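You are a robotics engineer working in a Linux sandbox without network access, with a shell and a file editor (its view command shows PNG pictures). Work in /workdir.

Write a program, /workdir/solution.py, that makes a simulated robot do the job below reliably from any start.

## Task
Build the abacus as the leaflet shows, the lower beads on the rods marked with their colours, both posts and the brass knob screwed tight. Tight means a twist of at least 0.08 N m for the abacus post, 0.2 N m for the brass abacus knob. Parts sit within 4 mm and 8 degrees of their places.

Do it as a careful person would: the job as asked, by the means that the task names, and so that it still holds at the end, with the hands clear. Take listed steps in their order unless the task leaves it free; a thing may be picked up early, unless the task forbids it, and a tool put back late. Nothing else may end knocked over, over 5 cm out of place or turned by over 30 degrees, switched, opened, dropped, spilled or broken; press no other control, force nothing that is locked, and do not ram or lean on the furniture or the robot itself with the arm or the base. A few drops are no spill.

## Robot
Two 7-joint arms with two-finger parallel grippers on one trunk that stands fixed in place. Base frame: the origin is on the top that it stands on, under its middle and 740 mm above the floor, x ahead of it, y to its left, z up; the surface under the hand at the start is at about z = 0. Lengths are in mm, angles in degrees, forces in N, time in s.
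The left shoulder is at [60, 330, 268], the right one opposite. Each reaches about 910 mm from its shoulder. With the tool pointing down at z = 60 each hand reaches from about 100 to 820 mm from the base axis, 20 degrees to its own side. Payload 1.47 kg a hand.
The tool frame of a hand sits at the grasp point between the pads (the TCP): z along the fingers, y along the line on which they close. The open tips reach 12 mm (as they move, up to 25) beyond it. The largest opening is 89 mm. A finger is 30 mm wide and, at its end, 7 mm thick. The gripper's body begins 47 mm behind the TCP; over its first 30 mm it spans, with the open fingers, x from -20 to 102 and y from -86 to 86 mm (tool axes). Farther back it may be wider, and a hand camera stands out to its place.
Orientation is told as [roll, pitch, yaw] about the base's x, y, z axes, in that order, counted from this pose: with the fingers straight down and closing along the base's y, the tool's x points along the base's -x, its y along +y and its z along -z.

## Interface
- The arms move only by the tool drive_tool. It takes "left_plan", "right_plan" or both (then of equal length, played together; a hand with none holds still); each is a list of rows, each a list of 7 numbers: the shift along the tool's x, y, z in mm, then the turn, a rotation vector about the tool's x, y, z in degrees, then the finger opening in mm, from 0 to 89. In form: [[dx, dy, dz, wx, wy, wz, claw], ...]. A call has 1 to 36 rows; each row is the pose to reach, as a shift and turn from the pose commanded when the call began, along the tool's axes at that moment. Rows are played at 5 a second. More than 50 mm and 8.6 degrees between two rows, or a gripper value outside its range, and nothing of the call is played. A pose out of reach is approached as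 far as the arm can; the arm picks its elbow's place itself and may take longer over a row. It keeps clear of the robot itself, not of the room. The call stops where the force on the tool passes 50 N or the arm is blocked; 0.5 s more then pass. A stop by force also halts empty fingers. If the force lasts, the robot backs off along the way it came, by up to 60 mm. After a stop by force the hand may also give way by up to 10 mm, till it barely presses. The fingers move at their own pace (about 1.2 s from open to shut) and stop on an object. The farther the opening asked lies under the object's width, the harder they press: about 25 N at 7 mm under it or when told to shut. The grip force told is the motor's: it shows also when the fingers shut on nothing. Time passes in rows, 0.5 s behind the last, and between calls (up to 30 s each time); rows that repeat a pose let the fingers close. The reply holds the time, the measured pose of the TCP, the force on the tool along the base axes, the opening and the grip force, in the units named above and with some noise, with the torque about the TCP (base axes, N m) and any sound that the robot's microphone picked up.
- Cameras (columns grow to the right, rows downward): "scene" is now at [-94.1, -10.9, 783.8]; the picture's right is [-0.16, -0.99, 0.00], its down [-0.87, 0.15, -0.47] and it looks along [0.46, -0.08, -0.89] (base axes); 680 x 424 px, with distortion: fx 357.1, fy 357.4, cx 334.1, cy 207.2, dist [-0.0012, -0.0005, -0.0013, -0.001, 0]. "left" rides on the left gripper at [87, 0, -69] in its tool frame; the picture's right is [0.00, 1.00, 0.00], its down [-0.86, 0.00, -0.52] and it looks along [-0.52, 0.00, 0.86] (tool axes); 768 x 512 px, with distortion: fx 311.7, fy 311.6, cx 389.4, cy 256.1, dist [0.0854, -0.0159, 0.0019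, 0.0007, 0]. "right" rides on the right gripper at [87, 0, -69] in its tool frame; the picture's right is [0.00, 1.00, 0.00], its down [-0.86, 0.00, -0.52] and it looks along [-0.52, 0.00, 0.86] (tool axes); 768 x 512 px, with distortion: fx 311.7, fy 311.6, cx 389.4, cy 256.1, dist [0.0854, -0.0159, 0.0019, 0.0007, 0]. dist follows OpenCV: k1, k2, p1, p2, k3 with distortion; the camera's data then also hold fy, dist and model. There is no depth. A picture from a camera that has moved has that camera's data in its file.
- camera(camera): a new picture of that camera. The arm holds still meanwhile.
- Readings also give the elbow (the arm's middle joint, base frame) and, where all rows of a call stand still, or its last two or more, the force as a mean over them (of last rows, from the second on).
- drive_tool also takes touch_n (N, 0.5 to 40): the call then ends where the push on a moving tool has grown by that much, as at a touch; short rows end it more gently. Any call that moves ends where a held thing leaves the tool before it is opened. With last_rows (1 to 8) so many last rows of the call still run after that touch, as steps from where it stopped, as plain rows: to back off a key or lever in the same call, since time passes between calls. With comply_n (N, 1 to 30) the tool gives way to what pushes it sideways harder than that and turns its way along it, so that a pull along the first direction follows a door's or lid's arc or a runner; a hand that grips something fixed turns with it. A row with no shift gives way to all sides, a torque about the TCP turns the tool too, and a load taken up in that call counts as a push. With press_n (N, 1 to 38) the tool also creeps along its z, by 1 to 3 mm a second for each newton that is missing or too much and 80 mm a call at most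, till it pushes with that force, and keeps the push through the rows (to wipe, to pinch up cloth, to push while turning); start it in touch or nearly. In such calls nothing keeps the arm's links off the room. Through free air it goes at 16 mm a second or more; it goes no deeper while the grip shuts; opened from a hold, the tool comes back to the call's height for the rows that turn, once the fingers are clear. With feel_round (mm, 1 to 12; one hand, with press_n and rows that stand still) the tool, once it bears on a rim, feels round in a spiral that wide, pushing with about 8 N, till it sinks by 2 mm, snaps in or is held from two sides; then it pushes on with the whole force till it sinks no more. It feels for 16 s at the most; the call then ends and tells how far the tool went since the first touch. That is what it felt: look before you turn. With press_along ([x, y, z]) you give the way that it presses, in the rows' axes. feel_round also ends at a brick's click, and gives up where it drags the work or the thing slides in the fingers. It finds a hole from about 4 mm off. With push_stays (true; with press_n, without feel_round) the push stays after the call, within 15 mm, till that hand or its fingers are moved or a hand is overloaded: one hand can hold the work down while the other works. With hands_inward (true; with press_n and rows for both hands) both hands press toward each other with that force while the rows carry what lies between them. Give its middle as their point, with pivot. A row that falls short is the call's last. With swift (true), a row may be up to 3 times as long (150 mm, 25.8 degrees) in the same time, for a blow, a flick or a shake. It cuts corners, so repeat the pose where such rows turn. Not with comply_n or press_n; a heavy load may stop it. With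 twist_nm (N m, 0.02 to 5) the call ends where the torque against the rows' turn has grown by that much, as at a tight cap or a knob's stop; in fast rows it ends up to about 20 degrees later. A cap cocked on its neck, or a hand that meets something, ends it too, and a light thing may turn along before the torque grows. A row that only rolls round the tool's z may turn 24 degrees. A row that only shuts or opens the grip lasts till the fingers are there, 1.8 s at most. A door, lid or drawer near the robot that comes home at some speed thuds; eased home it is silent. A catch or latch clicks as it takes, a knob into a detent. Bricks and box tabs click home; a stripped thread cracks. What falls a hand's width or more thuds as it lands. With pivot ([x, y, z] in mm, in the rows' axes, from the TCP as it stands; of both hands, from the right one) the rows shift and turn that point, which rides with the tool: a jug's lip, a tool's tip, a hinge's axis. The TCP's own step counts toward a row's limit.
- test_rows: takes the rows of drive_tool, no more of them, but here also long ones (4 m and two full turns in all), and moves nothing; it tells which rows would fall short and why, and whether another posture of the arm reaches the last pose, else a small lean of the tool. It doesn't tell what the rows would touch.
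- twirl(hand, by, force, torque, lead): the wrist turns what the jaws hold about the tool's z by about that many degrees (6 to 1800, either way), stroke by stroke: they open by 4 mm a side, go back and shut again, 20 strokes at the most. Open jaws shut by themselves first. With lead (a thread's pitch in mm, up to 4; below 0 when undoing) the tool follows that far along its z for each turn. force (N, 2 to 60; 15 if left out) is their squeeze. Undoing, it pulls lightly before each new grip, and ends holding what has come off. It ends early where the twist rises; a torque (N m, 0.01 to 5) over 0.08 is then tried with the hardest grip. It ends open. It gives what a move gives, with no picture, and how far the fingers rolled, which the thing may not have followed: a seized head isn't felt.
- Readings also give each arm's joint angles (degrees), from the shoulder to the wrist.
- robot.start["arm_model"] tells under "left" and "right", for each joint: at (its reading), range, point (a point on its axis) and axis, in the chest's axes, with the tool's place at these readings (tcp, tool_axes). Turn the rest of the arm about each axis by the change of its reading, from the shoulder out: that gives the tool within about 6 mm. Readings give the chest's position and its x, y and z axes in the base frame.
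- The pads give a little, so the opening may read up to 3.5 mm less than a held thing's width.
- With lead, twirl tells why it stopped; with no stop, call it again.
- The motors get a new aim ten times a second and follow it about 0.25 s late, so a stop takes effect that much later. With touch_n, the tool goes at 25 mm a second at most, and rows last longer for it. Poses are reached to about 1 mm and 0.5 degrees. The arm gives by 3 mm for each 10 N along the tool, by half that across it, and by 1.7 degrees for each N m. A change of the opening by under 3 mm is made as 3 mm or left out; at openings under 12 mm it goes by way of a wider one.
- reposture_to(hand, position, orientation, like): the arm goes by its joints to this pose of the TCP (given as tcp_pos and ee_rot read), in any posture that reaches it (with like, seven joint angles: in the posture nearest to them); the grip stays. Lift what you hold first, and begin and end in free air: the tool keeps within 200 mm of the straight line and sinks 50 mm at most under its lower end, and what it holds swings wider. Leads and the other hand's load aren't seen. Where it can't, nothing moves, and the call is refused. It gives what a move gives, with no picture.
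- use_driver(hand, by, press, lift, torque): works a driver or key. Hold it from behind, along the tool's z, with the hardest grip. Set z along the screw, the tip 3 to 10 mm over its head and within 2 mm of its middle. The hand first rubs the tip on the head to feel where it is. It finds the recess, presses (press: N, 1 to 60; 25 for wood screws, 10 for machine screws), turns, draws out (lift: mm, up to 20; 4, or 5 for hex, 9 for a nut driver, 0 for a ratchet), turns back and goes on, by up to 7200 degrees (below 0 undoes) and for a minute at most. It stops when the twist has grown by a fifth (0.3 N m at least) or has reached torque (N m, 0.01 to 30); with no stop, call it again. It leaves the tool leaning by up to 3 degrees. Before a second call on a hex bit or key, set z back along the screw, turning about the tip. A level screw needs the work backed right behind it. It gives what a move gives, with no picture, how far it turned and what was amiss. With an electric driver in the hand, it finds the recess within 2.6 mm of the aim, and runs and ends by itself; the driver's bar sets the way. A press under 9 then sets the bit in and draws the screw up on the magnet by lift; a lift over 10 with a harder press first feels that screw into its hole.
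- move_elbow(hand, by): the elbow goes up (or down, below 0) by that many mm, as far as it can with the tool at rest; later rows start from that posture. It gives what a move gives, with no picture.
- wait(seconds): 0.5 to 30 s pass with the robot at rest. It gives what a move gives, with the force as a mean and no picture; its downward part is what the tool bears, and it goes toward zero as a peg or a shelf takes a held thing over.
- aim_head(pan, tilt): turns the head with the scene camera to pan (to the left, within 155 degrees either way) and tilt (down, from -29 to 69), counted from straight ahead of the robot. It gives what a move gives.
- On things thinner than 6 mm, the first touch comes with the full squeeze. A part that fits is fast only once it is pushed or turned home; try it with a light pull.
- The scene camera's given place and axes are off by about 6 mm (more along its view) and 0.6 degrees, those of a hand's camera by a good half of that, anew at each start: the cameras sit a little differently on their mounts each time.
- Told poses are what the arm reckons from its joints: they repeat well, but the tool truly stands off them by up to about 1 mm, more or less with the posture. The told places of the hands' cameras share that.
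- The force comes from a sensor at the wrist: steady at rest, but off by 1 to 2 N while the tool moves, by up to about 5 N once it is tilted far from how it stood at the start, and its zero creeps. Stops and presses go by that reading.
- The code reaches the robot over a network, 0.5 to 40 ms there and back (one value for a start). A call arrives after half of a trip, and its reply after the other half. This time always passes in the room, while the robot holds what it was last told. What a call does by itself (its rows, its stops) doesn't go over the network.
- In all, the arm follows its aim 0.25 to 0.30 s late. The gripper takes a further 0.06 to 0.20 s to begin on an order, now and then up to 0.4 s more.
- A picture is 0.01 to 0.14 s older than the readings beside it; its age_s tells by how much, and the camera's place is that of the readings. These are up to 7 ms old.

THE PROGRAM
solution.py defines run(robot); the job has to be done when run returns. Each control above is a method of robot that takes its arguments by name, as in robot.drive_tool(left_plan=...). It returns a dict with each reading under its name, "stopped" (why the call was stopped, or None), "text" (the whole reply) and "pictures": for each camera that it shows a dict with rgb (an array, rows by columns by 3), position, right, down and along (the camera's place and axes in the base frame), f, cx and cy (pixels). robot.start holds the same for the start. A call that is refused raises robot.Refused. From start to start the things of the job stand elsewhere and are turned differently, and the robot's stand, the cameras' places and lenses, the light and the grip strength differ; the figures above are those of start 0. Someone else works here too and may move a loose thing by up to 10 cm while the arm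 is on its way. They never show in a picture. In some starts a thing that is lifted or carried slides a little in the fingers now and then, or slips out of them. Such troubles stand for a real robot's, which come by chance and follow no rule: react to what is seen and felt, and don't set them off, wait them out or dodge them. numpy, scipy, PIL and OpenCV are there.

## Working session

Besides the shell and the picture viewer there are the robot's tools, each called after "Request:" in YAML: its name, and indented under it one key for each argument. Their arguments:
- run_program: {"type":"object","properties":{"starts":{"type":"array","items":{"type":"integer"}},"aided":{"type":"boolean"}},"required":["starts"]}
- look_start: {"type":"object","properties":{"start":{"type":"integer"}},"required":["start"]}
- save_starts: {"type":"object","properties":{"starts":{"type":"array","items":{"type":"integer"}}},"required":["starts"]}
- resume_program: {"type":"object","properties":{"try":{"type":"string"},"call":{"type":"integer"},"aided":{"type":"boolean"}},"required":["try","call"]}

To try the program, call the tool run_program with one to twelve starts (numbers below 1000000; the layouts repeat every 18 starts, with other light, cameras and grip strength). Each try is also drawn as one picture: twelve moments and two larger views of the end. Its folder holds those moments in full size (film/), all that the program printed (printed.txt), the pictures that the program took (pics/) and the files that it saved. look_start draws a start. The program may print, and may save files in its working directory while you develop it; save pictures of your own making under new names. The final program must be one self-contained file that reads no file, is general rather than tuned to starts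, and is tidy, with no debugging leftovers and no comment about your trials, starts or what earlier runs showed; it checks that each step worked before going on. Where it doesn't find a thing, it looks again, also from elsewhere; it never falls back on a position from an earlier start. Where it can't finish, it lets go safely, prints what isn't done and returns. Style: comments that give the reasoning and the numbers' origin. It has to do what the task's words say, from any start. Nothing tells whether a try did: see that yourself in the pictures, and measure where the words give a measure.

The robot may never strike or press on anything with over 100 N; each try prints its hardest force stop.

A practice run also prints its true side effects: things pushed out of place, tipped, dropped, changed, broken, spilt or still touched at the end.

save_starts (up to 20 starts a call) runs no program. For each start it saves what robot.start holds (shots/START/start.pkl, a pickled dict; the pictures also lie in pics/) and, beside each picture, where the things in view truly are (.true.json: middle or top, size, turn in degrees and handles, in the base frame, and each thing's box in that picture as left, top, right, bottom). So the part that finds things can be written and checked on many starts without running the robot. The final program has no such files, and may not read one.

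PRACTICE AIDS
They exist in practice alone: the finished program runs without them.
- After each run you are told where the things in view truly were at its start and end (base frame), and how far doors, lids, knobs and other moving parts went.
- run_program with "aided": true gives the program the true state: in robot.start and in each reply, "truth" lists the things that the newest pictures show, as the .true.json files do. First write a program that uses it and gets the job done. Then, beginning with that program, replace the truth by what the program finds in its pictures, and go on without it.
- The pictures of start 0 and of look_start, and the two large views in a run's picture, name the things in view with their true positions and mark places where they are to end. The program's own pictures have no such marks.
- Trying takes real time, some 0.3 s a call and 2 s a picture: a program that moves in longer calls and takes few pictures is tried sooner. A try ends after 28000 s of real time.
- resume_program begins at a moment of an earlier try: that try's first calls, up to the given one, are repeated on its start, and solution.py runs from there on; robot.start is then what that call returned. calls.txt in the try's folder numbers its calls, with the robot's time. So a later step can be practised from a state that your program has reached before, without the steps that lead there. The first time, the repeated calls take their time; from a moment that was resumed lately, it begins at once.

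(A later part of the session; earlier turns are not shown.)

```bash
cd /workdir && cat src/d_hand.py && cat src/c2_bench.py
```

```text
# ------------------------------------------------------------------------------------ moving

class Setback(Exception):
    """A step did not go as planned; the job looks again and repeats it."""


class Refusal(Setback):
    """The robot did not take a call, and nothing has moved."""


# A way in along the tool's z.  goal: the tool's pose at its end.  q: the posture there.
# length: how far back the way is clear.
Approach = namedtuple('Approach', 'cost hand goal q length')


def backed(pose, length):
    return pose @ Pose(-length * UP)


class Hand:
    """One arm with its gripper and its camera."""

    def __init__(self, rig, side, chain):
        self.rig, self.side, self.chain = rig, side, chain
        self.mount, self.error = MOUNT, 6.      # the camera's place on the tool and its uncertainty
        self.order, self.claw = self.pose, 89.  # the pose and the opening asked for
        self.held = None                        # a Part whose pose is in the tool's axes
        self.origin = None                      # where that part was taken from
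        self.exit = None                        # where the way that it came in by begins

    def reading(self, name):
        return np.array(self.rig.readings[f'{self.side}_{name}'])

    @property
    def pose(self):
        turn = Rotation.from_euler('xyz', self.reading('ee_rot'), degrees=True)
        return Pose(self.reading('tcp_pos'), turn.as_matrix() @ DOWN)

    @property
    def q(self):
        return self.reading('joint angles')

    @property
    def other(self):
        return next(hand for hand in self.rig.hands if hand is not self)

    def roll(self, q):
        """The last joint's angle, counted about the tool's z."""
        return q[6] * self.chain.axes[6, 2]

    def holds(self):
        """The pads give, so the opening reads up to 3.5 less than the part's width."""
        if self.held is None:
            return False
        thinnest = SHAPES['post'] if self.held.kind == 'fallen' else self.held.shape        # it may be held by its neck
        return thinnest.width - 4.5 < self.reading('finger_gap') < self.held.shape.width + 2.5

    def underside(self):
        """The held part's height over the table."""
        return self.pose(self.held.upright.p)[2]

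    def load(self):
        return self.held.pose.carry(balls_round(self.held.shape.prisms)) if self.held else np.zeros((0, 4))

    def past_load(self, view):
        return view.behind([(self.held.kind, self.pose @ self.held.pose)])

    def balls(self):
        """Balls round the links and the hand as they stand; the fingers' come before the body's."""
        centres, radii = self.chain.balls(self.q, np.zeros((0, 4)))
        return np.vstack([np.c_[centres[0], radii], self.pose.carry(hand_balls(self.reading('finger_gap')))])

    def clearance(self, q, on_tool, room, alone=False):
        """For each posture, the least distance to the room and the robot; below 0 also under the table.

        alone: the other arm is taken as parked.
        """
        centres, radii = self.chain.balls(q, on_tool)
        (others,), girths = self.other.chain.balls(PARK if alone else self.other.q, HAND_BALLS)
        body = self.rig.bench.trunk(TRUNK_MARGIN)
        for shoulder in self.rig.bench.shoulders:
            body.add(flat(*shoulder[:2]), SHUNNED, 28)
        body.add(Pose(), [drum(2 * r, z - r, z + r, x, y) for (x, y, z), r in zip(others, girths) if r > 30], 25)
        upper, outer = slice(UPPER_ARM), slice(UPPER_ARM + 2, None)
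        own = norm(centres[:, outer, None] - centres[:, None, upper]) - radii[upper] - 5
        robot = (np.minimum(own.min(2), body.distance(centres[:, outer])) - radii[outer]).min(1)
        gaps = np.minimum((room.distance(centres) - radii).min(1), robot)
        floor = (centres[..., 2] - radii * np.where(radii > 10, 1.2, 1))[:, :len(radii) - len(self.load())].min(1)
        return np.where(floor < 0, np.minimum(floor, gaps), gaps)

    def approaches(self, goals, costs, on_tool, room, least=60, longest=240, swivels=(0,)):
        """The ways in to those of the goals that can be reached; roomy, long and near ones cost less."""
        q, alive = (np.concatenate(x) for x in zip(*(self.chain.solve(goals, swivel=x) for x in swivels)))
        goals = list(goals) * len(swivels)
        costs = (np.add.outer(np.abs(swivels) / 6, costs).ravel() + .08 * np.abs(q - self.q).max(1)
                 + 20 * ramp(np.abs(q[:, 5]), 20, 5))       # a straight wrist has to spin for small moves
        back, cramped, lengths = q.copy(), np.zeros(len(q)), np.zeros(len(q))
        for length in range(0, longest + 1, 30):
            k = np.flatnonzero(alive)
            if not len(k):
                break
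            before = back[k]
            back[k], reached = self.chain.solve([backed(goals[i], length) for i in k], before)
            gaps = self.clearance(back[k], on_tool, room, alone=True)
            alive[k] = reached & (gaps > 0) & (np.abs(back[k] - before).max(1) < 25)
            cramped[k] = np.maximum(cramped[k], alive[k] * 1.5 * (12 - gaps))
            alive[np.argsort(np.where(alive, costs + cramped, np.inf))[80:]] = False
            lengths[alive] = length
        costs += cramped + .06 * (longest - lengths)
        return [Approach(costs[i], self, goals[i], q[i], lengths[i]) for i in np.flatnonzero(lengths >= least)]

    def rows(self, poses, step):
        rows, last = [], np.zeros(6)
        for pose in poses:
            move = self.order.step_to(pose)
            count = int(max(norm((move - last)[:3]) / step, norm((move - last)[3:]) / 8)) + 1
            rows += list(np.linspace(last, move, count + 1)[1:])
            last = move
        return rows

    def plan(self, rows):
        return {f'{self.side}_plan': [[*map(float, row), float(self.claw)] for row in rows]}

    def settle(self, order):
        """Notes the pose commanded, from which the next rows count.

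        The joints move in steps, so the tool stands up to half a millimetre off it; counting from
        the measured pose would double that.  A fifth of the miss is taken over, so that no error lasts.
        """
        self.order = order.nudged(order.step_to(self.pose) / 5) if order.near(self.pose, 2.5, 1.2) else self.pose

    def drive(self, rows, **guards):
        """Plays the rows; returns why they stopped early, if they did."""
        before, end = (self.order.nudged(row) for row in [np.zeros(6), *rows][-2:])
        stopped = self.rig.call('drive_tool', **self.plan(rows), **guards)
        if stopped and 'touch_n' in guards:     # the order stays on the rows' line
            way = (end.p - before.p) / max(norm(end.p - before.p), 1e-6)
            end = end.moved(way * np.dot(self.pose.p - end.p, way))
        elif stopped:
            end = self.pose
        self.settle(end)
        return stopped

    def line(self, *poses):
        if stopped := self.drive(self.rows(poses, 45)):
            raise Setback(stopped)

    def feel(self, *poses, step, touch=5):
        """A slow move that ends at a touch; the force reads up to 2 N off while the tool moves."""
        return self.drive(self.rows(poses, step), touch_n=touch)

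    @staticmethod
    def rolling(by, step):
        return np.linspace(np.zeros(6), [0, 0, 0, 0, 0, by], int(abs(by) / step) + 2)[1:]

    def roll_to(self, angle):
        if stopped := self.drive(self.rolling(angle - self.roll(self.q), 20)):
            raise Setback(stopped)

    def twirl(self, **arguments):
        stopped = self.rig.call('twirl', hand=self.side, **arguments)
        self.settle(self.pose)
        return stopped or ''

    def wrench(self, by, twist):
        """Grips, rolls slowly and lets go; returns whether the twist was reached."""
        claw = self.claw
        self.set_claw(0)
        stopped = self.drive(self.rolling(by, 2), twist_nm=twist)
        self.set_claw(claw)
        return 'torque grew' in (stopped or '')

    def set_claw(self, claw):
        self.claw = claw
        self.drive([np.zeros(6)])

    def leave(self):
        """Backs out along the tool's z, gently at first."""
        if self.exit is not None:
            length = -self.pose.inv()(self.exit.p)[2]
            if length > 5:
                self.line(*[backed(self.order, x) for x in (8, 26, length) if x <= length])
            self.exit = None

    def go(self, pose, seed, but=None):
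        """To a pose, in the posture like the seed: straight where that is short and clear."""
        if self.pose.near(pose, 1.5, 1):
            return
        q = self.chain.solve([pose], seed)[0][0]
        if np.abs(q - self.q).max() < 60:
            start, step = self.pose, self.pose.step_to(pose)
            path, reached = self.chain.solve([start.nudged(step * k) for k in np.linspace(0, 1, 13)[1:]], self.q)
            if reached.all() and self.clearance(path, self.bulk(), self.rig.bench.obstacles(but)).min() > -2:
                self.line(pose)
                if not self.pose.near(pose, 8, 5):      # the robot keeps clear of itself without a word
                    raise Setback(f'the {self.side} arm stays short of its aim')
                return
        self.travel(q, pose)

    def first_clear(self, poses, seed, but=None):
        """The first of the poses that the arm reaches from the seed's posture with room to spare."""
        q, reached = self.chain.solve(poses, seed)
        usable = reached & (self.clearance(q, self.bulk(), self.rig.bench.obstacles(but)) > 8)
        return poses[usable.argmax()] if usable.any() else None

    def bulk(self):
        return np.vstack([hand_balls(float(self.reading('finger_gap'))), self.load()])

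    def route(self, goal, barred):
        """The shortest chain of postures to the goal whose legs, straight in the joints, are clear."""
        room = self.rig.bench.obstacles(wide=15).add(Pose(), [block(4000, 4000, 0, 25)], 10)
        bulk = self.bulk()
        if self.clearance(goal, bulk[:len(bulk) - len(self.load())], self.rig.bench.obstacles(), True)[0] < -8:
            raise Setback(f'no room there for the {self.side} arm')
        stops = [self.q, goal, (self.q + goal) / 2]
        for end in (self.q, goal):
            (p,), (R,) = self.chain.tool_at(end)
            raised, reached = self.chain.solve([Pose(p + rise * UP, R) for rise in (130, 260)], end)
            stops += [*raised[reached], np.r_[end[0], LOOKOUT[1:6], end[6]], np.r_[0, LOOKOUT[1:6], end[6]],
                      np.r_[end[0], 0, 0, 80, 0, 100, end[6]]]
        # An end that lies within a margin may only be left or entered, not passed along.
        tight = np.minimum(self.clearance(np.array(stops), bulk, room), 0) * (np.arange(len(stops)) < 2)

        @functools.cache
        def clear(a, b):
            share = np.linspace(0, 1, int(np.abs(stops[b] - stops[a])[:6].max() / 2.5) + 14)
            need = np.interp(share, [0, .1, .4, .6, .9, 1], [tight[a], tight[a], 0, 0, tight[b], tight[b]]) - 2
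            path = stops[a] + np.outer(share, stops[b] - stops[a])
            # reposture_to refuses a way that sinks by 50 or strays by 200 from the straight line.
            tcp = self.chain.tool_at(path)[0]
            stray = norm(tcp[:, None] - np.linspace(tcp[0], tcp[-1], 30)).min(1).max()
            return (stray < 190 and tcp[:, 2].min() > min(tcp[0, 2], tcp[-1, 2]) - 45
                    and not any(np.abs(np.r_[stops[a], stops[b]] - leg).max() < 5 for leg in barred)
                    and (self.clearance(path, bulk, room) > need).all())

        routes = [(0, *vias, 1) for n in range(4) for vias in itertools.permutations(range(2, len(stops)), n)]
        for route in sorted(routes, key=lambda r: sum(np.abs(stops[a] - stops[b]).max() + 30 for a, b in zip(r, r[1:]))):
            if all(clear(*leg) for leg in zip(route, route[1:])):
                return [stops[k] for k in route[1:]]
        raise Setback(f'no clear way for the {self.side} arm')

    def travel(self, goal, pose=None):
        """To a posture; the pose, if given, makes up for the error of the arm's model."""
        self.leave()
        barred = []
        while pose is not None or np.abs(goal - self.q).max() > 12:
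            try:
                for q in self.route(goal, barred):
                    aim = pose if pose and q is goal else Pose(*(x[0] for x in self.chain.tool_at(q)))
                    turn = Rotation.from_matrix(aim.R @ DOWN).as_euler('xyz', degrees=True)
                    stopped = self.rig.call('reposture_to', hand=self.side, position=aim.p.tolist(),
                                            orientation=turn.tolist(), like=q.tolist())
                    self.settle(self.pose if stopped else aim)
                    if stopped:
                        raise Setback(stopped)
                return
            except Refusal:
                barred.append(np.r_[self.q, q])
                if len(barred) > 6:
                    raise


class Rig:
    """The robot with its newest readings, and what it knows of the bench."""

    def __init__(self, robot):
        self.robot, self.readings = robot, robot.start
        chest = np.array(robot.start['chest position'])
        self.hands = [Hand(self, side, Chain(robot.start['arm_model'][side], chest)) for side in ('left', 'right')]
        self.bench = Bench([hand.chain.shoulder for hand in self.hands])

    def call(self, control, **arguments):
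        """Runs a control; returns why it stopped early, if it did."""
        try:
            self.readings = getattr(self.robot, control)(**arguments)
        except self.robot.Refused as refusal:
            raise Refusal(str(refusal)) from refusal
        return self.readings['stopped']

    def picture(self, hand=None):
        """A view from a hand's camera, else from the head's."""
        self.call('wait', seconds=.5)       # a picture is older than the readings, so all must be at rest
        name = hand.side if hand else 'scene'
        picture = self.robot.camera(camera=name)['pictures'][name]
        if hand is None:
            return View(picture, self.bench.table, np.vstack([x.balls() for x in self.hands]))
        robot = np.vstack([hand.other.balls(), hand.balls()[:-len(HAND_BALLS)]]) + [0, 0, 0, 1.5]
        return View(picture, self.bench.table, robot, hand.pose @ hand.mount, hand.error)
# ------------------------------------------------------------------------- what stands where

class Part:
    def __init__(self, kind, pose, error=1., evidence=0.):
        self.kind, self.shape, self.pose = kind, SHAPES[kind], pose
        self.error, self.evidence = error, evidence
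        self.votes = Counter({kind: evidence / error})      # what the views took it for; sharp ones count more

    @property
    def upright(self):
        """Its pose in the axes in which it is mounted."""
        return self.pose @ FALLEN if self.kind == 'fallen' else self.pose

    def is_like(self, other):
        """Whether one could be taken for the other: gloss turns the black rail as white as the beam."""
        return self.shape.tone == other.shape.tone or {self.kind, other.kind} == set(BARS)


def find_sheet(views, sheet, tone, xs, ys, band):
    """The place of a large flat rectangle, by the tone just inside and just outside its rim."""
    own, half, _ = sheet
    a = np.arange(0, 2 * np.pi, .1)
    way = np.zeros((len(a), 3))
    way[:, half > 1] = np.clip(1.5 * np.stack([np.cos(a), np.sin(a)], 1), -1, 1)
    grid = np.stack(np.meshgrid(xs, ys, [0.]), -1).reshape(-1, 1, 3)
    score = 0
    for view in views:
        inner, outer = (view.project(grid + own(way * (half + k * band))) for k in (-1, 1))
        contrast = view.sample(view.tones[tone], inner) - view.sample(view.tones[tone], outer)
        score = score + (contrast * view.sample(view.free, inner) * view.sample(view.free, outer)).mean(1)
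    if score.max() < .15 * len(views):
        return None
    return fit([(corners(sheet), tone)], Pose(grid[score.argmax(), 0]), views, [20, 20, 0, 0, 0, 2], 8)[0]


class Bench:
    """The room and the parts, as last seen."""

    def __init__(self, shoulders):
        self.shoulders = shoulders
        self.table = NEAR_TABLE
        self.leaflet = self.base = self.stand = None
        self.loose = []         # parts on the table or in the stand
        self.built = []         # (kind, pose in the base's axes) of what is mounted
        self.mirages = []       # parts that a closer look did not bear out

    def find_room(self, views):
        top = find_sheet(views, block(*2 * TABLE_HALF, 0, 0), 'top',
                         np.arange(100, 520, 12), np.arange(-400, 400, 12), 25)
        if top is not None:
            self.table = top, TABLE_HALF
        self.leaflet = find_sheet(views, LEAFLET, 'white', np.arange(300, 800, 8), np.arange(-500, 500, 8), 12)
        return top is not None

    def trunk(self, margin):
        solids = Solids().add(Pose(), MAST, margin)
        for shoulder in self.shoulders:
            solids.add(flat(*shoulder[:2]), COLUMN, margin)
        return solids

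    def furniture(self, margin):
        solids = Solids()
        if self.leaflet is not None:
            own, half, _ = LEAFLET      # thickened backward, to take in its rear flap
            solids.add(self.leaflet, [(own @ Pose([50, 0, 0]), half + [50, 0, 0], 0.)], margin + 6)
        if self.stand is not None:
            solids.add(self.stand, [block(112, 42, 0, 20)], margin / 3)
        return solids

    def walls(self):
        """The panelling stands close behind the table; at the sides there is a gap of about 100."""
        if self.table is NEAR_TABLE:
            return Solids()
        pose, (x, y) = self.table
        return Solids().add(pose, [block(400, 4000, -50, 2000, x=x + 200)]
                            + [block(4000, 400, -50, 2000, y=side * (y + 285)) for side in (-1, 1)], 10)

    def abacus(self, margin):
        solids = Solids()
        if self.base is not None:
            solids.add(self.base, BASE_PRISMS, margin)
            for kind, seat in self.built:
                solids.add(self.base @ seat, SHAPES[kind].prisms, margin)
        return solids

    def obstacles(self, but=None, wide=0.):
        """All that the arm must clear in the room; wide adds to the margins of what is tall."""
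        solids = Solids(self.furniture(8 + wide).items + self.walls().items + self.abacus(3 + wide).items)
        for part in self.loose:
            if part is not but:
                solids.add(part.pose, part.shape.prisms, 1 + min(part.error, 4) + wide * (part.kind == 'post'))
        return solids

    def extent(self):
        return self.table[0].p[:2], self.table[1]

    def on_table(self, point, inset=0.):
        pose, half = self.table
        return (np.abs(pose.inv()(point)[..., :2]) < half - inset).all(-1)

    def fit_base(self, view, pose, reach):
        """The base's pose from one view, starting nearby, and how well that view bears it out."""
        view = view.behind((kind, pose @ seat) for kind, seat in self.built)
        caught, support, _ = fit(PLATE_PIECES, pose, [view], ON_TABLE, reach)
        bars = [(seat(vertices), None) for kind, seat in self.built if kind in BARS for vertices, _ in SHAPES[kind].lines]
        pose, whole = best_fit(PLATE_PIECES + ROD_PIECES + bars, (caught, pose), [view], ON_TABLE, 3)
        if self.base is None:       # only the labels tell its ends apart
            return pose, (support + fit(PLATE_PIECES[1:], pose, [view], np.zeros(6), 2)[1]) / 2
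        return pose, max(support, whole)

    def find_base(self, view):
        """Follows the base in a view, or searches the table for it; returns whether it was seen."""
        best = self.fit_base(view, self.base, 9) if self.base else (None, 0.)
        if best[1] < .6:
            for _, pose in scan(view, 'black', (220, 90, 12, [12]), *self.extent(), 6, range(0, 180, 9), .2)[:3]:
                if self.on_table(pose.p) and self.trunk(0).distance(pose.p[None])[0] > 30:
                    for shift, turn in itertools.product((0, -9, 9), (0, 180)):
                        start = pose @ flat(shift, 0, turn)
                        if best[1] < .8 and (self.base is None or self.base.near(start, 200, 90)):
                            best = max(best, self.fit_base(view, start, 9), key=lambda pair: pair[1])
        # A coarse view that only confirms the base leaves its finer measurement alone.
        if best[1] > .45 and not (self.base and view.error > 1 and self.base.near(best[0], view.error + 3, 4)):
            self.base = best[0]
        return best[1] > .45

    def label_colours(self, views):
        """Which colour is marked before each rod."""
        spots = np.stack(np.meshgrid(np.linspace(-15, 15, 7), np.linspace(-8, 8, 5), [0.]), -1).reshape(-1, 3)

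        def shown(label, colour):
            return sum(v.sample(v.tones[colour], v.project((self.base @ label[0])(spots))[None]).mean() for v in views)
        return max(itertools.permutations(COLOURS[:3]), key=lambda order: sum(map(shown, LABELS, order)))

    def detect(self, view, kinds, centre, span, target=None):
        """The loose parts in a view, from a coarse scan that an outline fit then has to bear out."""
        screens = Solids(self.trunk(0).items + self.furniture(0).items + self.abacus(2).items[:2]
                         + self.abacus(2).items[len(BASE_PRISMS):])
        found = []
        for kind in kinds:
            shape = SHAPES[kind]
            long = shape.long
            starts = scan(view, shape.tone, shape.stencil, centre, span, 4.5 if long else 3,
                          range(0, 180, 6) if long else (0,), .3)[:10]
            if target is not None and target.kind == kind:      # gloss may hide it from the scan
                shifts = (0, -6, 6) if kind == 'post' else (0,)
                starts += [(.75, flat(*target.pose.p[:2] + shift, target.pose.yaw))
                           for shift in itertools.product(shifts, shifts)]
            if kind == 'fallen':        # the scan does not tell its ends apart
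                starts = [(.7, pose @ flat(shift, 0, turn)) for score, pose in starts if score > .6
                          for shift in (0, -8, 8, -20, 20, -35, 35) for turn in (0, 180)]
            for score, pose in starts:
                middle = pose.p + np.mean(shape.stencil[3]) * UP
                way = middle - view.pose.p
                steep = -way[2] / norm(way)
                if steep < .33 or not self.on_table(pose.p, 30 if long else 10) or screens.hide(view.pose.p, middle):
                    continue
                scale = norm(way) / view.focal[0]       # mm per pixel
                pose, support = shape.fit(pose.moved(POST_IN_STAND * UP * (kind == 'post')), [view],
                                          ON_TABLE[:5] + [6 * long], max(3, (14 if kind == 'post' else 7) / scale))
                doubtful = kind == 'fallen' and not (target and target.pose.near(pose, 8, 4))       # any dark edge fits it
                if support > (.68 if doubtful else .5) and support + score > (1.35 if kind in BARS else 1.15):
                    found.append(Part(kind, pose, view.error + scale / steep, support + score - 1))
        # One thing can pass for several of its tone; the best supported reading explains the others.
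        parts = []
        for part in sorted(found, key=lambda part: -part.evidence):
            rivals = Solids()
            for other in parts:
                if other.is_like(part):
                    rivals.add(other.pose, other.shape.prisms, 1)
            middle = part.pose.p + np.mean(part.shape.stencil[3]) * UP
            if not rivals.hide(view.pose.p, middle) and rivals.distance(part.pose.p[None])[0] > 5:
                parts.append(part)
        return parts

    def observe(self, view, kinds, around=None, target=None):
        """Brings the loose parts up to date from a view; returns those that it shows."""
        shown = []
        for part in self.detect(view, kinds, *(self.extent() if around is None else (around[:2], (190, 190))), target):
            old = min((x for x in self.loose if x not in shown and x.is_like(part)),
                      key=lambda x: norm(x.pose.p - part.pose.p), default=None)
            apart = norm(old.pose.p - part.pose.p) if old else np.inf
            if old is None or apart > 14 + part.error + old.error:
                if sum(x.is_like(part) and norm(x.pose.p - part.pose.p) < 30 for x in self.mirages) < 2:
                    self.loose.append(part)
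                    shown.append(part)
                continue
            old.votes += part.votes
            sharper = part.error < 1.3 * old.error or apart > 2 * (part.error + old.error)
            if max(old.votes, key=old.votes.get) == part.kind and (sharper or part.kind != old.kind):
                old.kind, old.shape, old.pose, old.error = part.kind, part.shape, part.pose, part.error
            old.evidence += part.evidence
            shown.append(old)
        # A part is gone where its place shows bare table.
        for part in [x for x in self.loose if x not in shown and view.error < 6]:
            spots = np.array([(x, y, z) for x in (-5, 0, 5) for y in (-5, 0, 5) for z in part.shape.stencil[3]])
            bare = view.free * view.tones['top'] * (view.cover < 0)
            if view.sample(bare, view.project(part.pose(spots))[None]).mean() > .75:
                self.loose.remove(part)
        for a, b in itertools.combinations([x.pose.p for x in self.loose if x.kind == 'post' and x.evidence > .5], 2):
            if abs(norm(a - b) - 60) < 8:       # the stand's holes are 60 apart
                self.stand = flat(*(a + b)[:2] / 2, np.degrees(np.arctan2(*(a - b)[1::-1])))
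        return shown
```

```bash
cd /workdir && sed -n 222,268p src/e_job.py && cat dev/logwrap.py && cat tmp/dv.py tmp/t20.py tmp/ed.py
```

```text
            hand.exit = high
            shown = self.observe(self.rig.picture(hand), part.pose.p, part)
            if part not in shown:
                self.refused.append(way.goal)
                self.bench.mirages.append(part)
                self.bench.loose = [x for x in self.bench.loose if x is not part]
        raise Setback(f'no grip on a {kind} part')

    def sight(self, part, way):
        """Seen end-on, a post is placed well only across the line of sight: looks from two sides."""
        hand, low = way.hand, backed(way.goal, CLOSE_LOOK)
        views = [self.rig.picture(hand)]
        aside = hand.first_clear([low @ flat(0, 0, roll) for roll in (90, -90, 60, -60, 30, -30)], hand.q, part)
        if aside is not None:
            hand.line(aside)
            views.append(self.rig.picture(hand))
            hand.line(low)
        before, part.pose = part.pose, part.shape.fit(part.pose, views, [3, 3, 0, 0, 0, 0], 8)[0]
        return way._replace(goal=way.goal.moved(part.pose.p - before.p))

    def grasp(self, part, way):
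        if part.kind == 'post':
            way = self.sight(part, way)
        hand = way.hand
        path = backed(way.goal, 45), way.goal
        self.refused.append(way.goal)       # should this fail, another grip is to be tried
        if 'fall short: row' in self.rig.robot.test_rows(**hand.plan(hand.rows(path, 45)))['text']:
            return False
        hand.feel(*path, step=5)
        if not hand.pose.near(way.goal, 3, 3):
            raise Setback('the fingers met something on their way down')
        miss = hand.pose.inv()(way.goal.p) * [1, 0, 1]      # closing centres the part along y
        square = Pose(part.pose.p, rot(z=(way.goal @ flat(0, 0, 90)).yaw - 90))     # its y on the closing line
        if part.kind == 'fallen':       # the only part whose ends differ
            square = part.pose
        hand.set_claw(0)
        hand.held = Part(part.kind, Pose(miss) @ way.goal.inv() @ square)
        hand.origin = part.pose
        self.bench.loose.remove(part)
        if not hand.holds():
            raise Setback(f'the fingers missed the {part.kind} part')
        self.refused.pop()
        hand.leave()
        return True

    def put_down(self, hand, builders):
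        """Sets the held part where a building hand has a ready grip on it; a post goes back into the stand."""

# ================= development logging (not part of the final program)
import pickle as _pk, time as _time, traceback as _tb, builtins as _bi, os as _os
np.set_printoptions(suppress=True, precision=1, linewidth=220)
_F = None; _N = [0, 0]; _T0 = _time.time(); _RIG = []
def L(*a):
    global _F
    if _F is None: _F = open('log.txt', 'w')
    _bi.print(f"{_RIG[0].readings['clock']:7.1f}" if _RIG else '', *a, file=_F, flush=True)
def print(*a):
    L('PRINT', *a); _bi.print(round(_RIG[0].readings['clock']) if _RIG else 0, *[str(x)[:110] for x in a])
def _ps(p): return 'None' if p is None else f"{np.round(p.p,1)}{np.round(Rotation.from_matrix(p.R).as_euler('xyz',degrees=True),1)}"
_call = Rig.call
def _call2(self, control, **kw):
    if not _RIG: _RIG.append(self)
    try: s = _call(self, control, **kw)
    except Refusal as e:
        L('REFUSED', control, kw.get('hand'), np.round(kw.get('like', [0])), e); raise
    r = self.readings
    if control == 'wait': return s
    h = kw.get('hand') or ('left' if 'left_plan' in kw else 'right')
    L(f"  {control[:6]}{'*' if 'touch_n' in kw else ' '} {h[0]} {r[h+'_tcp_pos']} {r[h+'_ee_rot']} g{r[h+'_finger_gap']} F{r[h+'_force']} q{np.round(r[h+'_joint angles']).astype(int).tolist()}",
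      {k: r[k] for k in ('heard', 'fingers rolled', 'strokes') if r.get(k)} or '', ('STOP ' + s[:150]) if s else '', f"twist {kw['twist_nm']}" if 'twist_nm' in kw else '',
      ('OFFLIKE ' + str(np.round(kw['like']))) if 'like' in kw and np.abs(np.array(kw['like']) - r[h+'_joint angles']).max() > 20 else '')
    return s
Rig.call = _call2
_pic = Rig.picture
def _pic2(self, hand=None):
    got = {}; cam = self.robot.camera
    class Spy:
        def __getattr__(s, n, r=self.robot):
            if n != 'camera': return getattr(r, n)
            def f(**k): got.update(cam(**k)); return got
            return f
    real = self.robot; self.robot = Spy()
    try: v = _pic(self, hand)
    finally: self.robot = real
    _N[0] += 1; name = hand.side if hand else 'scene'; b = self.bench; pp = lambda p: None if p is None else (p.p, p.R)
    pic = dict(got['pictures'][name]); pic['png'] = cv2.imencode('.png', pic.pop('rgb'))[1]
    _pk.dump({'pic': pic, 'cam': name, 'read': {k: x for k, x in self.readings.items() if k not in ('pictures', 'truth')}, 'truth': got.get('truth'),
              'mount': pp(hand.mount) if hand else None, 'error': v.error, 'table': (pp(b.table[0]), b.table[1]), 'base': pp(b.base), 'leaflet': pp(b.leaflet), 'stand': pp(b.stand),
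              'built': [(k, pp(p)) for k, p in b.built], 'loose': [(x.kind, pp(x.pose), x.error, x.evidence) for x in b.loose],
              'held': (hand.held.kind, pp(hand.held.pose)) if hand and hand.held else None, 'by': _tb.extract_stack()[-2].name}, open(f'p{_N[0]:03d}.pkl', 'wb'))
    L(f'  PIC {_N[0]} {name} {_tb.extract_stack()[-2].name}')
    return v
Rig.picture = _pic2
_fit = fit
def fit(pieces, pose, views, free, reach=6, mount=None):
    r = _fit(pieces, pose, views, free, reach, mount); by = _tb.extract_stack(limit=2)[0].name
    if by == 'fit': by = _tb.extract_stack(limit=3)[0].name
    if by == '<genexpr>' and _tb.extract_stack(limit=3)[0].name == 'is_seated': L(f'    seatfit {r[1]:.2f}')
    if by in ('calibrate', 'sight'): L(f'    fit {by} sup {r[1]:.2f} step {pose.step_to(r[0])}', r[2] if mount else '')
    return r
def _trace(cls, name, show):
    f = getattr(cls, name)
    def g(self, *a, **k):
        t = _time.process_time()
        r = f(self, *a, **k); L(f'{name}:', show(self, a, r), f'({_time.process_time()-t:.1f}s)'); return r
    setattr(cls, name, g)
_trace(Bench, 'find_room', lambda s, a, r: f'{r} {_ps(s.table[0])} {_ps(s.leaflet)}')
_trace(Bench, 'find_base', lambda s, a, r: f'{r} {_ps(s.base)}')
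_trace(Bench, 'fit_base', lambda s, a, r: f'{r[1]:.2f}')
_trace(Bench, 'observe', lambda s, a, r: f'{len(r)} shown of {len(s.loose)}')
_trace(Job, 'survey', lambda s, a, r: [(x.kind, *np.round(x.pose.p[:2]).astype(int).tolist(), round(float(x.evidence), 1)) for x in s.bench.loose])
_trace(Job, 'best_grip', lambda s, a, r: r[0] and f'{r[0].kind} {_ps(r[0].pose)} ev {r[0].evidence:.1f} {r[1].hand.side} cost {r[1].cost:.0f} len {r[1].length} {_ps(Pose(r[1].goal.p, r[1].goal.R @ DOWN))}')
_trace(Job, 'measure', lambda s, a, r: f'{r} held {_ps(Pose(a[0].held.pose.p, a[0].held.pose.R @ DOWN))}')
_trace(Job, 'insert', lambda s, a, r: f'{a[1]} at {_ps(s.bench.base.inv() @ a[0].pose @ a[0].held.upright)}')
_trace(Job, 'mount', lambda s, a, r: f'DONE {a[0]} {a[1].p} real {_time.time()-_T0:.0f}')
_trace(Job, 'is_seated', lambda s, a, r: r)
_trace(Job, 'clinch', lambda s, a, r: r)
_run = run
def run(robot):
    tr = robot.test_rows
    class Spy:
        def __getattr__(s, n):
            if n != 'test_rows': return getattr(robot, n)
            def f(**k):
                r = tr(**k); L('  test_rows', r['text'][:300]); return r
            return f
    try: _run(Spy())
    except Exception: L(_tb.format_exc()); _bi.print(_tb.format_exc()[-900:])
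import pickle,sys,glob,os,time
for f in ('a_geom','b_vision','b2_parts','c_arm','c2_bench','d_hand','e_job'):
    if os.path.exists(f'/workdir/src/{f}.py'): exec(compile(open(f'/workdir/src/{f}.py').read(),f'/workdir/src/{f}.py','exec'))
np.set_printoptions(suppress=True,precision=2,linewidth=160)
S0=pickle.load(open('/workdir/shots/0/start.pkl','rb'))
CH={h:Chain(S0['arm_model'][h],np.array(S0['chest position'])) for h in('left','right')}
def toolpose(r,h): return Pose(r[h+'_tcp_pos'],Rotation.from_euler('xyz',r[h+'_ee_rot'],degrees=True).as_matrix()@DOWN)
def load(f,table=NEAR_TABLE,mount=None):
    d=pickle.load(open(f,'rb')); r=d['read']
    if 'png' in d['pic']: d['pic']['rgb']=cv2.imdecode(d['pic']['png'],1)
    B=[]; pose=None; err=12.; tool=None
    if 'mount' in d and mount is None and d['mount'] is not None: mount=Pose(*d['mount']); 
    if 'table' in d: table=(Pose(*d['table'][0]),d['table'][1])
    for h in CH:
        t=toolpose(r,h); own=np.linalg.norm(np.array(d['pic']['position'])-t.p)<130
        hb=hand_balls(r[h+'_finger_gap'])
        if own: hb=hb[:-len(HAND_BALLS)]; pose=t@(mount or MOUNT); err=.5 if mount else 6.; tool=t
        c,rad=CH[h].balls(r[h+'_joint angles'],np.zeros((0,4))); B+= [np.c_[c[0],rad],t.carry(hb)]
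    B=np.vstack(B)+[0,0,0,1.5]
    v=View(d['pic'],table,B,pose,d.get('error',err)); v.rgb=d['pic']['rgb'].astype(np.float32); v.tool=tool; v.d=d
    return v
COL={'red':(0,0,255),'green':(0,200,0),'blue':(255,60,0),'yellow':(0,230,255),'white':(255,255,255),'dark':(0,0,0),'table':(110,130,140)}
def classes(v):
    im=sum(v.tones[k][...,None]*np.array(c) for k,c in COL.items()); im=im*(v.free[...,None])+(1-v.free[...,None])*(im*.5+np.array([100,0,100]))
    return im.clip(0,255).astype(np.uint8)
def bgr(v,g=.7): return (255*(v.rgb[:,:,::-1]/255)**g).astype(np.uint8).copy()
def draw(im,v,pieces,pose,col=(255,0,255),s=1,o=(0,0)):
    for vert,t in pieces:
        _,px,n=v.outline(vert,pose)
        for p in px: cv2.circle(im,(int(round((p[0]-o[0]+.5)*s-.5)),int(round((p[1]-o[1]+.5)*s-.5))),0 if s<2 else 1,col,-1)
def sheet(ims,out,cols=2,size=(768,512)):
    ims=[cv2.resize(i,size) if i.shape[1::-1]!=size else i for i in ims]
    while len(ims)%cols: ims.append(ims[0]*0)
    cv2.imwrite(out,np.vstack([np.hstack(ims[j:j+cols]) for j in range(0,len(ims),cols)]))
LOG=[]
exec(open('tmp/dv.py').read())
ims=[]
for a in sys.argv[1:]:
    run,n=a.split(':'); n=int(n); r,k=run.split('/')
    v=load(f'runs/{r}_start{k}/p{n:03d}.pkl'); d=v.d; im=bgr(v)
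    try: nx=pickle.load(open(f'runs/{r}_start{k}/p{n+1:03d}.pkl','rb'))
    except: nx=d
    if d['held']:
        h=nx['held'] or d['held']
        draw(im,v,SHAPES[h[0]].lines,v.tool@Pose(*h[1]),(0,255,0))
    if nx['base']: draw(im,v,PLATE_PIECES+ROD_PIECES,Pose(*nx['base']))
    for k,p,e,ev in nx['loose']: draw(im,v,SHAPES[k].lines,Pose(*p),(255,255,0))
    cv2.putText(im,f"{a} {d['by']}",(5,20),0,.7,(255,255,255),2); ims.append(im)
sheet(ims,'tmp/o.png')
def sub(p, pairs):
    s=open(p).read()
    for a,b in pairs:
        assert s.count(a)==1,(p,a,s.count(a))
        s=s.replace(a,b)
    open(p,'w').write(s)
def between(p,a,b,new):
    s=open(p).read(); i=s.index(a); j=s.index(b,i) if b else len(s)
    open(p,'w').write(s[:i]+new+s[j:])
```

```bash
cd /workdir && cat src/b_vision.py src/b2_parts.py
```

```text
# ------------------------------------------------------------------------------------ vision

# The hand's camera in the tool's axes (columns: the picture's right, down and along).
MOUNT = Pose([87, 0, -69], np.array([[0, -.855, -.5186], [1, 0, 0], [0, -.5186, .855]]))
# Every layout of the stand leaves at least this much of the table before the robot.
NEAR_TABLE = flat(330, 0), np.array([330., 400.])


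class View:
    """A picture with its lens and place, and maps of how much each pixel looks like each material."""

    def __init__(self, picture, table, robot, pose=None, error=12.):
        """robot: balls that hide the room.  error: how far the camera may stand off its told place."""
        self.focal = np.array([picture['f'], picture.get('fy', picture['f'])])
        self.middle = np.array([picture['cx'], picture['cy']])
        self.dist = np.array(picture.get('dist', np.zeros(5)), float)
        self.pose = pose or Pose(picture['position'], orthonormal([picture[k] for k in ('right', 'down', 'along')]).T)
        self.error = error
        self.soft = cv2.GaussianBlur(picture['rgb'].astype(np.float32), (0, 0), .7)
        height, width = self.soft.shape[:2]
        self.grid = np.stack(np.meshgrid(np.arange(1.5, width, 4), np.arange(1.5, height, 4)), -1)
        self.free = self.uncovered(robot)
        self.cover = np.full((height, width), -1e3, np.float32)     # what lies below this height is hidden
        self.tones = self.grade(self.table_colour(*table))

    def uncovered(self, balls):
        """A map that is 0 where one of the balls (x, y, z, radius) is in the way, else 1."""
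        centres, radii = (balls[:, :3] - self.pose.p).astype(np.float32), balls[:, 3].astype(np.float32)
        along = self.rays(self.grid).astype(np.float32) @ centres.T
        covered = ((along > 0) & ((centres ** 2).sum(1) - along ** 2 < radii ** 2)).any(-1)
        return cv2.resize(1 - covered.astype(np.float32), self.soft.shape[1::-1])

    def behind(self, parts):
        """The same view, knowing that these parts (kind, pose) hide what lies lower than they do."""
        view = copy.copy(self)
        for kind, pose in parts:
            for points in (pose(corners(prism)) for prism in SHAPES[kind].prisms):
                hull = cv2.convexHull(self.project(points).astype(np.int32))
                layer = cv2.fillConvexPoly(np.full_like(self.cover, -1e3), hull, points[:, 2].min() + 2)
                view.cover = np.maximum(view.cover, cv2.dilate(layer, np.ones((7, 7), np.uint8)))
        return view

    def table_colour(self, pose, half):
        rays = self.rays(self.grid)
        ground = self.pose.p + rays * (self.pose.p[2] / np.maximum(-rays[..., 2:], 1e-3))
        wood = self.sample(self.soft, self.grid)
        on_table = (np.abs(pose.inv()(ground)[..., :2]) < half).all(-1) & (self.sample(self.free, self.grid) > .9)
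        warm = (wood[..., 0] > 1.25 * wood[..., 2]) & (wood.sum(-1) > 120)
        if (on_table & warm).sum() > 200:
            warm &= on_table
        return np.median(wood[warm], 0) if warm.any() else np.float32([160, 130, 85])

    def grade(self, wood):
        """The light's colour and the exposure drop out when a pixel is compared with the table."""
        red, green, blue = cv2.split(np.log((self.soft + 8) / (wood + 8)))
        light = (red + green) / 2
        u = red - green
        v = blue - green - .16 * light      # the table's shadows are yellower by this slope
        tones = {'red': ramp(u, .35, .7),
                 'green': ramp(u, -.2, -.45) * ramp(v, .45, .25),
                 'blue': ramp(v, .45, .75) * ramp(u, -.15, -.35)}
        plain = 1 - np.maximum(np.maximum(tones['red'], tones['green']), tones['blue'])
        tones['yellow'] = ramp(v, -.1, -.28) * ramp(light, -1.6, -1.1) * plain
        tones['white'] = ramp(v, .08, .2) * ramp(light, -.55, -.25) * plain
        tones['dark'] = ramp(v - light, .8, 1.3) * plain
        tones['bright'] = 1 - tones['dark']
        tones['dim'] = ramp(light, -.3, -1.)
        tones['black'] = np.maximum(tones['dark'], ramp(v, .14, .26) * plain)   # gloss turns it grey
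        tones['table'] = np.clip(plain - tones['yellow'] - tones['white'] - tones['dark'], 0, 1)
        tones['top'] = tones['table'] * ramp(light, -.9, -.2)       # the panelling is darker wood
        return tones

    def rays(self, pixels):
        lens = np.array([[self.focal[0], 0, self.middle[0]], [0, self.focal[1], self.middle[1]], [0, 0, 1]])
        xy = cv2.undistortPoints(pixels.reshape(-1, 1, 2), lens, self.dist).reshape(pixels.shape)
        rays = np.concatenate([xy, np.ones_like(xy[..., :1])], -1) @ self.pose.R.T
        return rays / norm(rays)[..., None]

    def project(self, points, camera=None):
        """Pixels of points; what lies behind or far aside lands outside the picture."""
        q = (camera or self.pose).inv()(points)
        depth = np.maximum(q[..., 2], 1)
        x, y = q[..., 0] / depth, q[..., 1] / depth
        r = np.minimum(x * x + y * y, 3.5)
        k1, k2, p1, p2, k3 = self.dist
        gain = 1 + r * (k1 + r * (k2 + r * k3))
        return np.stack([x * gain + 2 * p1 * x * y + p2 * (r + 2 * x * x),
                         y * gain + 2 * p2 * x * y + p1 * (r + 2 * y * y)], -1).clip(-9, 9) * self.focal + self.middle

    @staticmethod
    def sample(image, pixels):
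        return cv2.remap(image, np.atleast_3d(pixels).astype(np.float32), None, cv2.INTER_LINEAR)

    def outline(self, vertices, pose):
        """Points (in the part's axes) round the outline of a convex piece, their pixels and outward normals."""
        q = (self.pose.inv() @ pose)(vertices)
        if q[:, 2].min() < 15:
            return np.zeros((0, 3)), np.zeros((0, 2)), np.zeros((0, 2))
        plane = q[:, :2] / q[:, 2:] * self.focal
        hull = cv2.convexHull(plane.astype(np.float32), returnPoints=False)[:, 0]
        after = np.roll(hull, -1)
        side = plane[after] - plane[hull]
        ends = np.cumsum(norm(side))
        at = np.arange(1, ends[-1], np.clip(ends[-1] / 40, 1.5, 5))
        k = np.searchsorted(ends, at)
        share = 1 - (ends[k] - at) / norm(side)[k]
        points = vertices[hull[k]] + share[:, None] * (vertices[after[k]] - vertices[hull[k]])
        return points, self.project(pose(points)), side[k][:, ::-1] * [1, -1] / norm(side)[k, None]

    def edges(self, pixels, normals, tone, reach):
        """Where, along each normal, the material ends: offsets in pixels, and their weights."""
        steps = np.arange(-reach - 2, reach + 2.1, .5)
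        at = pixels[:, None] + steps[:, None] * normals[:, None]
        # The colour's slope places an edge without bias; the tone, if given, says which edge is meant.
        colour = self.sample(self.soft, at)
        score = norm(colour[:, 5:-3] - colour[:, 3:-5]) * (1 - .4 * (steps[4:-4] / reach) ** 2)
        gate = np.ones_like(score)
        if tone:
            material = self.sample(self.tones[tone], at)
            gate = ramp(material[:, :-8] - material[:, 8:], .1, .55)
        score *= gate
        each, k = np.arange(len(score)), score[:, 1:-1].argmax(1) + 1
        a, b, c = (score[each, k + j] for j in (-1, 0, 1))
        peak = (b >= a) & (b >= c) & (b > 3)
        offsets = steps[4 + k] + .25 * peak * (c - a) / np.maximum(2 * b - a - c, 1e-6)
        return offsets, peak * gate[each, k] * np.minimum(b / 10, 1)

    def shows(self, pixels, heights):
        return (self.sample(self.free, pixels[None])[0] > .99) & (self.sample(self.cover, pixels[None])[0] < heights)


def fit(pieces, pose, views, free, reach=6, mount=None):
    """Lays a part's outlines on the edges in the views.

    pieces: (vertices, tone) of convex pieces.  free: how far the pose may be off, along and about
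    its own axes (0: fixed).  mount: the same for the camera, where that is to be calibrated too.
    Returns the pose, the share of the visible outline that found its edge, and the camera's correction.
    """
    spread = np.r_[free, np.zeros(6) if mount is None else mount]
    active = np.flatnonzero(spread)
    told = [view.pose for view in views]
    x, support = np.zeros(12), 0.
    for radius in (reach, max(reach / 2, 2.5), 2.5, 2):
        marks, visible, total = [], 0, 0
        for view, camera in zip(views, told):
            view.pose = camera.nudged(x[6:])
            part, found = pose.nudged(x[:6]), []
            for vertices, tone in pieces:
                points, pixels, normals = view.outline(vertices, part)
                total += len(points)
                if len(points):
                    offsets, weights = view.edges(pixels, normals, tone, radius)
                    seen = view.shows(pixels, part(points)[:, 2] + 1)
                    visible += seen.sum()
                    found.append(np.c_[points, normals, (pixels * normals).sum(1) + offsets, weights][seen & (weights > 0)])
            view.pose = camera
            marks.append(np.vstack(found + [np.zeros((0, 7))]))
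        weights = np.concatenate([m[:, 6] for m in marks])
        if len(weights) < 8:
            return pose, 0., np.zeros(6)

        def misses(x):
            part = pose.nudged(x[:6])
            return np.concatenate([(view.project(part(m[:, :3]), camera.nudged(x[6:])) * m[:, 3:5]).sum(1) - m[:, 5]
                                   for view, camera, m in zip(views, told, marks)])

        miss = misses(x)
        if len(active):
            J = np.stack([(misses(x + .02 * np.eye(12)[k]) - miss) / .02 for k in active], 1)
            step = np.zeros(len(active))
            for scale in (radius, radius / 2, radius / 4, radius / 4):      # stray edges fade out step by step
                w = weights / (1 + ((miss + J @ step) / scale) ** 2) ** 2
                step = -np.linalg.solve(J.T * w @ J + np.diag(spread[active] ** -2),
                                        J.T * w @ miss + x[active] / spread[active] ** 2)
            x[active] += step
            miss = miss + J @ step
        support = weights[np.abs(miss) < 1.2].sum() / max(visible, total / 2)
    return pose.nudged(x[:6]), support, x[6:]


def best_fit(pieces, starts, views, free, reach):
    """The pose and support of the best of the fits from several starts."""
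    return max((fit(pieces, start, views, free, reach)[:2] for start in starts), key=lambda pair: pair[1])


def scan(view, tone, stencil, centre, span, cell, yaws=(0,), least=.4):
    """Places on the table where a footprint is filled with a tone and its surroundings are not.

    stencil: length, width and corner radius of the footprint, and the heights at which it is looked for.
    Returns (score, pose) pairs, the best first.
    """
    length, width, corner, heights = stencil
    half = np.array([length, width]) / 2
    pad = int((norm(half - corner) + corner) / cell) + 7
    xs, ys = (c + cell * np.arange(-int(s / cell) - pad, int(s / cell) + pad + 1) for c, s in zip(centre, span))
    ground = np.stack(np.meshgrid(xs, ys, [0.], indexing='ij'), -1)[:, :, 0]
    shown = view.free * view.tones[tone]
    filled = np.mean([view.sample(shown, view.project(ground + z * UP)) for z in heights], 0)
    if filled.max() < least:
        return []
    around = cell * np.stack(np.meshgrid(*[np.arange(-pad, pad + 1)] * 2, indexing='ij'), -1)
    scores = []
    for yaw in yaws:
        d = rim_distance(around @ rot(z=yaw)[:2, :2], half, corner)
        inside, outside = d < -2.5, (d > 2 * cell) & (d < 5 * cell)
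        kernel = (inside / inside.sum() - outside / outside.sum()).astype(np.float32)
        scores.append(cv2.filter2D(filled, -1, kernel)[pad:-pad, pad:-pad])
    best, turn = np.max(scores, 0), np.argmax(scores, 0)
    size = 2 * int(max(width, 30) / 2 / cell) + 1
    peaks = np.argwhere((best > least) & (best == cv2.dilate(best, np.ones((size, size), np.uint8))))
    found = [(float(best[i, j]), flat(xs[i + pad], ys[j + pad], yaws[turn[i, j]])) for i, j in peaks]
    return sorted(found, key=lambda pair: -pair[0])


# ------------------------------------------------------------------------------------- parts
# All sizes were measured in calibrated pictures.  A part's axes sit at the middle of its
# underside, x along its length.

def lathe(*profile, x=0.):
    """Vertices of a turned piece from (diameter, height) pairs."""
    return np.vstack([corners(drum(d, z, z, x))[:24] for d, z in profile])


def rings(*profile, x=0.):
    """Creases and rims as pieces without a tone, from (diameter, height) pairs."""
    return [(lathe(ring, x=x), None) for ring in profile]


class Shape(namedtuple('Shape', 'prisms silhouette lines tone stencil width hold')):
    """prisms: its bulk.  silhouette, lines: the pieces for a first and for a final fit.
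    tone, stencil: what scan looks for.  width: what the fingers close on.
    hold: height of the TCP over its underside when it is gripped.
    """

    @property
    def long(self):
        return self.stencil[0] > self.stencil[1]

    def fit(self, pose, views, free, reach):
        """The silhouette draws the part in; shadow and gloss blur it, so rims and holes have the last word."""
        caught = fit(self.silhouette, pose, views, free, reach)[0]
        starts = [caught, pose]
        if self.long and free[1] > 3:       # a bar's shadow can pass for one of its sides
            starts += [caught @ flat(0, y) for y in (-3, 3, -6, 6)] + [fit(self.lines, pose, views, free, reach)[0]]
        return best_fit(self.lines, starts, views, free, 3)


RODS, POST_HOLES = (-44, 0, 44), (-81, 81)
ROD_TIPS = (192, 206, 192)
STRIP_TOP, BEAM_SEAT, RAIL_SEAT, KNOB_SEAT = 32, 130, 180, 194
POST_SEAT = 21          # underside of a post's stud when it is screwed home
POST_IN_STAND = 9
BEAD_HEIGHT = 20
LOW_HOLD = 26.5         # the finger tips then clear the table by 2 mm
COLOURS = ('green', 'yellow', 'blue', 'red')
BARS = ('beam', 'rail')


def bar(width, height, tone, holes):
    prism = block(190, width, 0, height)
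    lines = [(corners(prism), None)] + [ring for x, d in holes for ring in rings((d, height), x=x)]
    return Shape([prism], [(corners(prism), tone)], lines, tone, (190, width, 0, [height - 4]), width, LOW_HOLD)


def bead(colour):
    silhouette = [(lathe((18, 0), (36, 6), (36, 14), (18, 20)), colour)]
    return Shape([drum(36, 0, 20)], silhouette, silhouette + rings((36, 14), (18, 20), (10.3, 20)),
                 colour, (36, 36, 18, [10]), 36, LOW_HOLD)


KNOB_WALL = [(lathe((27.4, 4), (27.4, 16)), 'yellow')]
POST_SHAFT = [(lathe((16, 11), (16, 109)), 'dim'), (lathe((10, 109), (10, 159)), 'dim')]
POST_LINES = POST_SHAFT + rings((16, 109)) + [(lathe((5.6, 159), (5.6, 164), (2, 170)), None)]   # seen in the fingers
SHAPES = {colour: bead(colour) for colour in COLOURS}
SHAPES['beam'] = bar(26, 12, 'white', [(x, 7) for x in RODS] + [(x, 11) for x in POST_HOLES])
SHAPES['rail'] = bar(30, 14, 'dark', [(x, 7) for x in RODS + POST_HOLES])
SHAPES['knob'] = Shape([drum(28, 0, 16)], KNOB_WALL, KNOB_WALL + rings((27.4, 16)),
                       'yellow', (27, 27, 13.5, [10]), 27.5, LOW_HOLD)
SHAPES['post'] = Shape([drum(6, 0, 11), drum(16, 11, 109), drum(10, 109, 170)], POST_SHAFT, POST_SHAFT,
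                       'dark', (16, 16, 8, range(25, 165, 18)), 10, 159)
# A post that has slipped from the fingers comes to lie on its shaft; here x points to its tip.
FALLEN = Pose([-85, 0, 8], rot(y=90))
FALLEN_LINES = [(FALLEN(vertices), None) for vertices, _ in [*POST_SHAFT, POST_LINES[-1], (lathe((6, 0), (6, 11)), None)]]
SHAPES['fallen'] = Shape([block(170, 16, 0, 16)], [(vertices, 'dark') for vertices, _ in FALLEN_LINES[:2]], FALLEN_LINES,
                         'dark', (156, 14, 0, [8]), 16, LOW_HOLD)

LABELS = [block(34.4, 20.4, 16.2, 16.2, x, -29) for x in RODS]
PLATE_PIECES = [(corners(block(219, 89, 0, 14.3, corner=12)), 'black')] + [(corners(x), 'bright') for x in LABELS]
# Rods and holes are faint, so they only refine a fit; the rods reach up close to the camera.
ROD_PIECES = ([(lathe((6.1, STRIP_TOP), (6.1, 185.5), (1.5, 192), x=x), None) for x in RODS[::2]]
              + [(lathe((6, STRIP_TOP), (6, 204), (4, 206)), None)]
              + [(lathe((7.1, STRIP_TOP), x=x), None) for x in POST_HOLES])
BASE_PRISMS = ([block(220, 90, 0, 16, corner=12), block(190, 30, 16, STRIP_TOP)]
               + [drum(6, STRIP_TOP, tip, x) for x, tip in zip(RODS, ROD_TIPS)])

TABLE_HALF = np.array([440., 650.])
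# The leaflet is an A3 sheet that leans back by 30 degrees from its lower edge.
LEAFLET = (Pose([74, 0, 129], rot(y=30)), np.array([.5, 210, 148.5]), 0.)
ON_TABLE = [8, 8, 0, 0, 0, 6]       # a part that lies flat may only shift and turn
```

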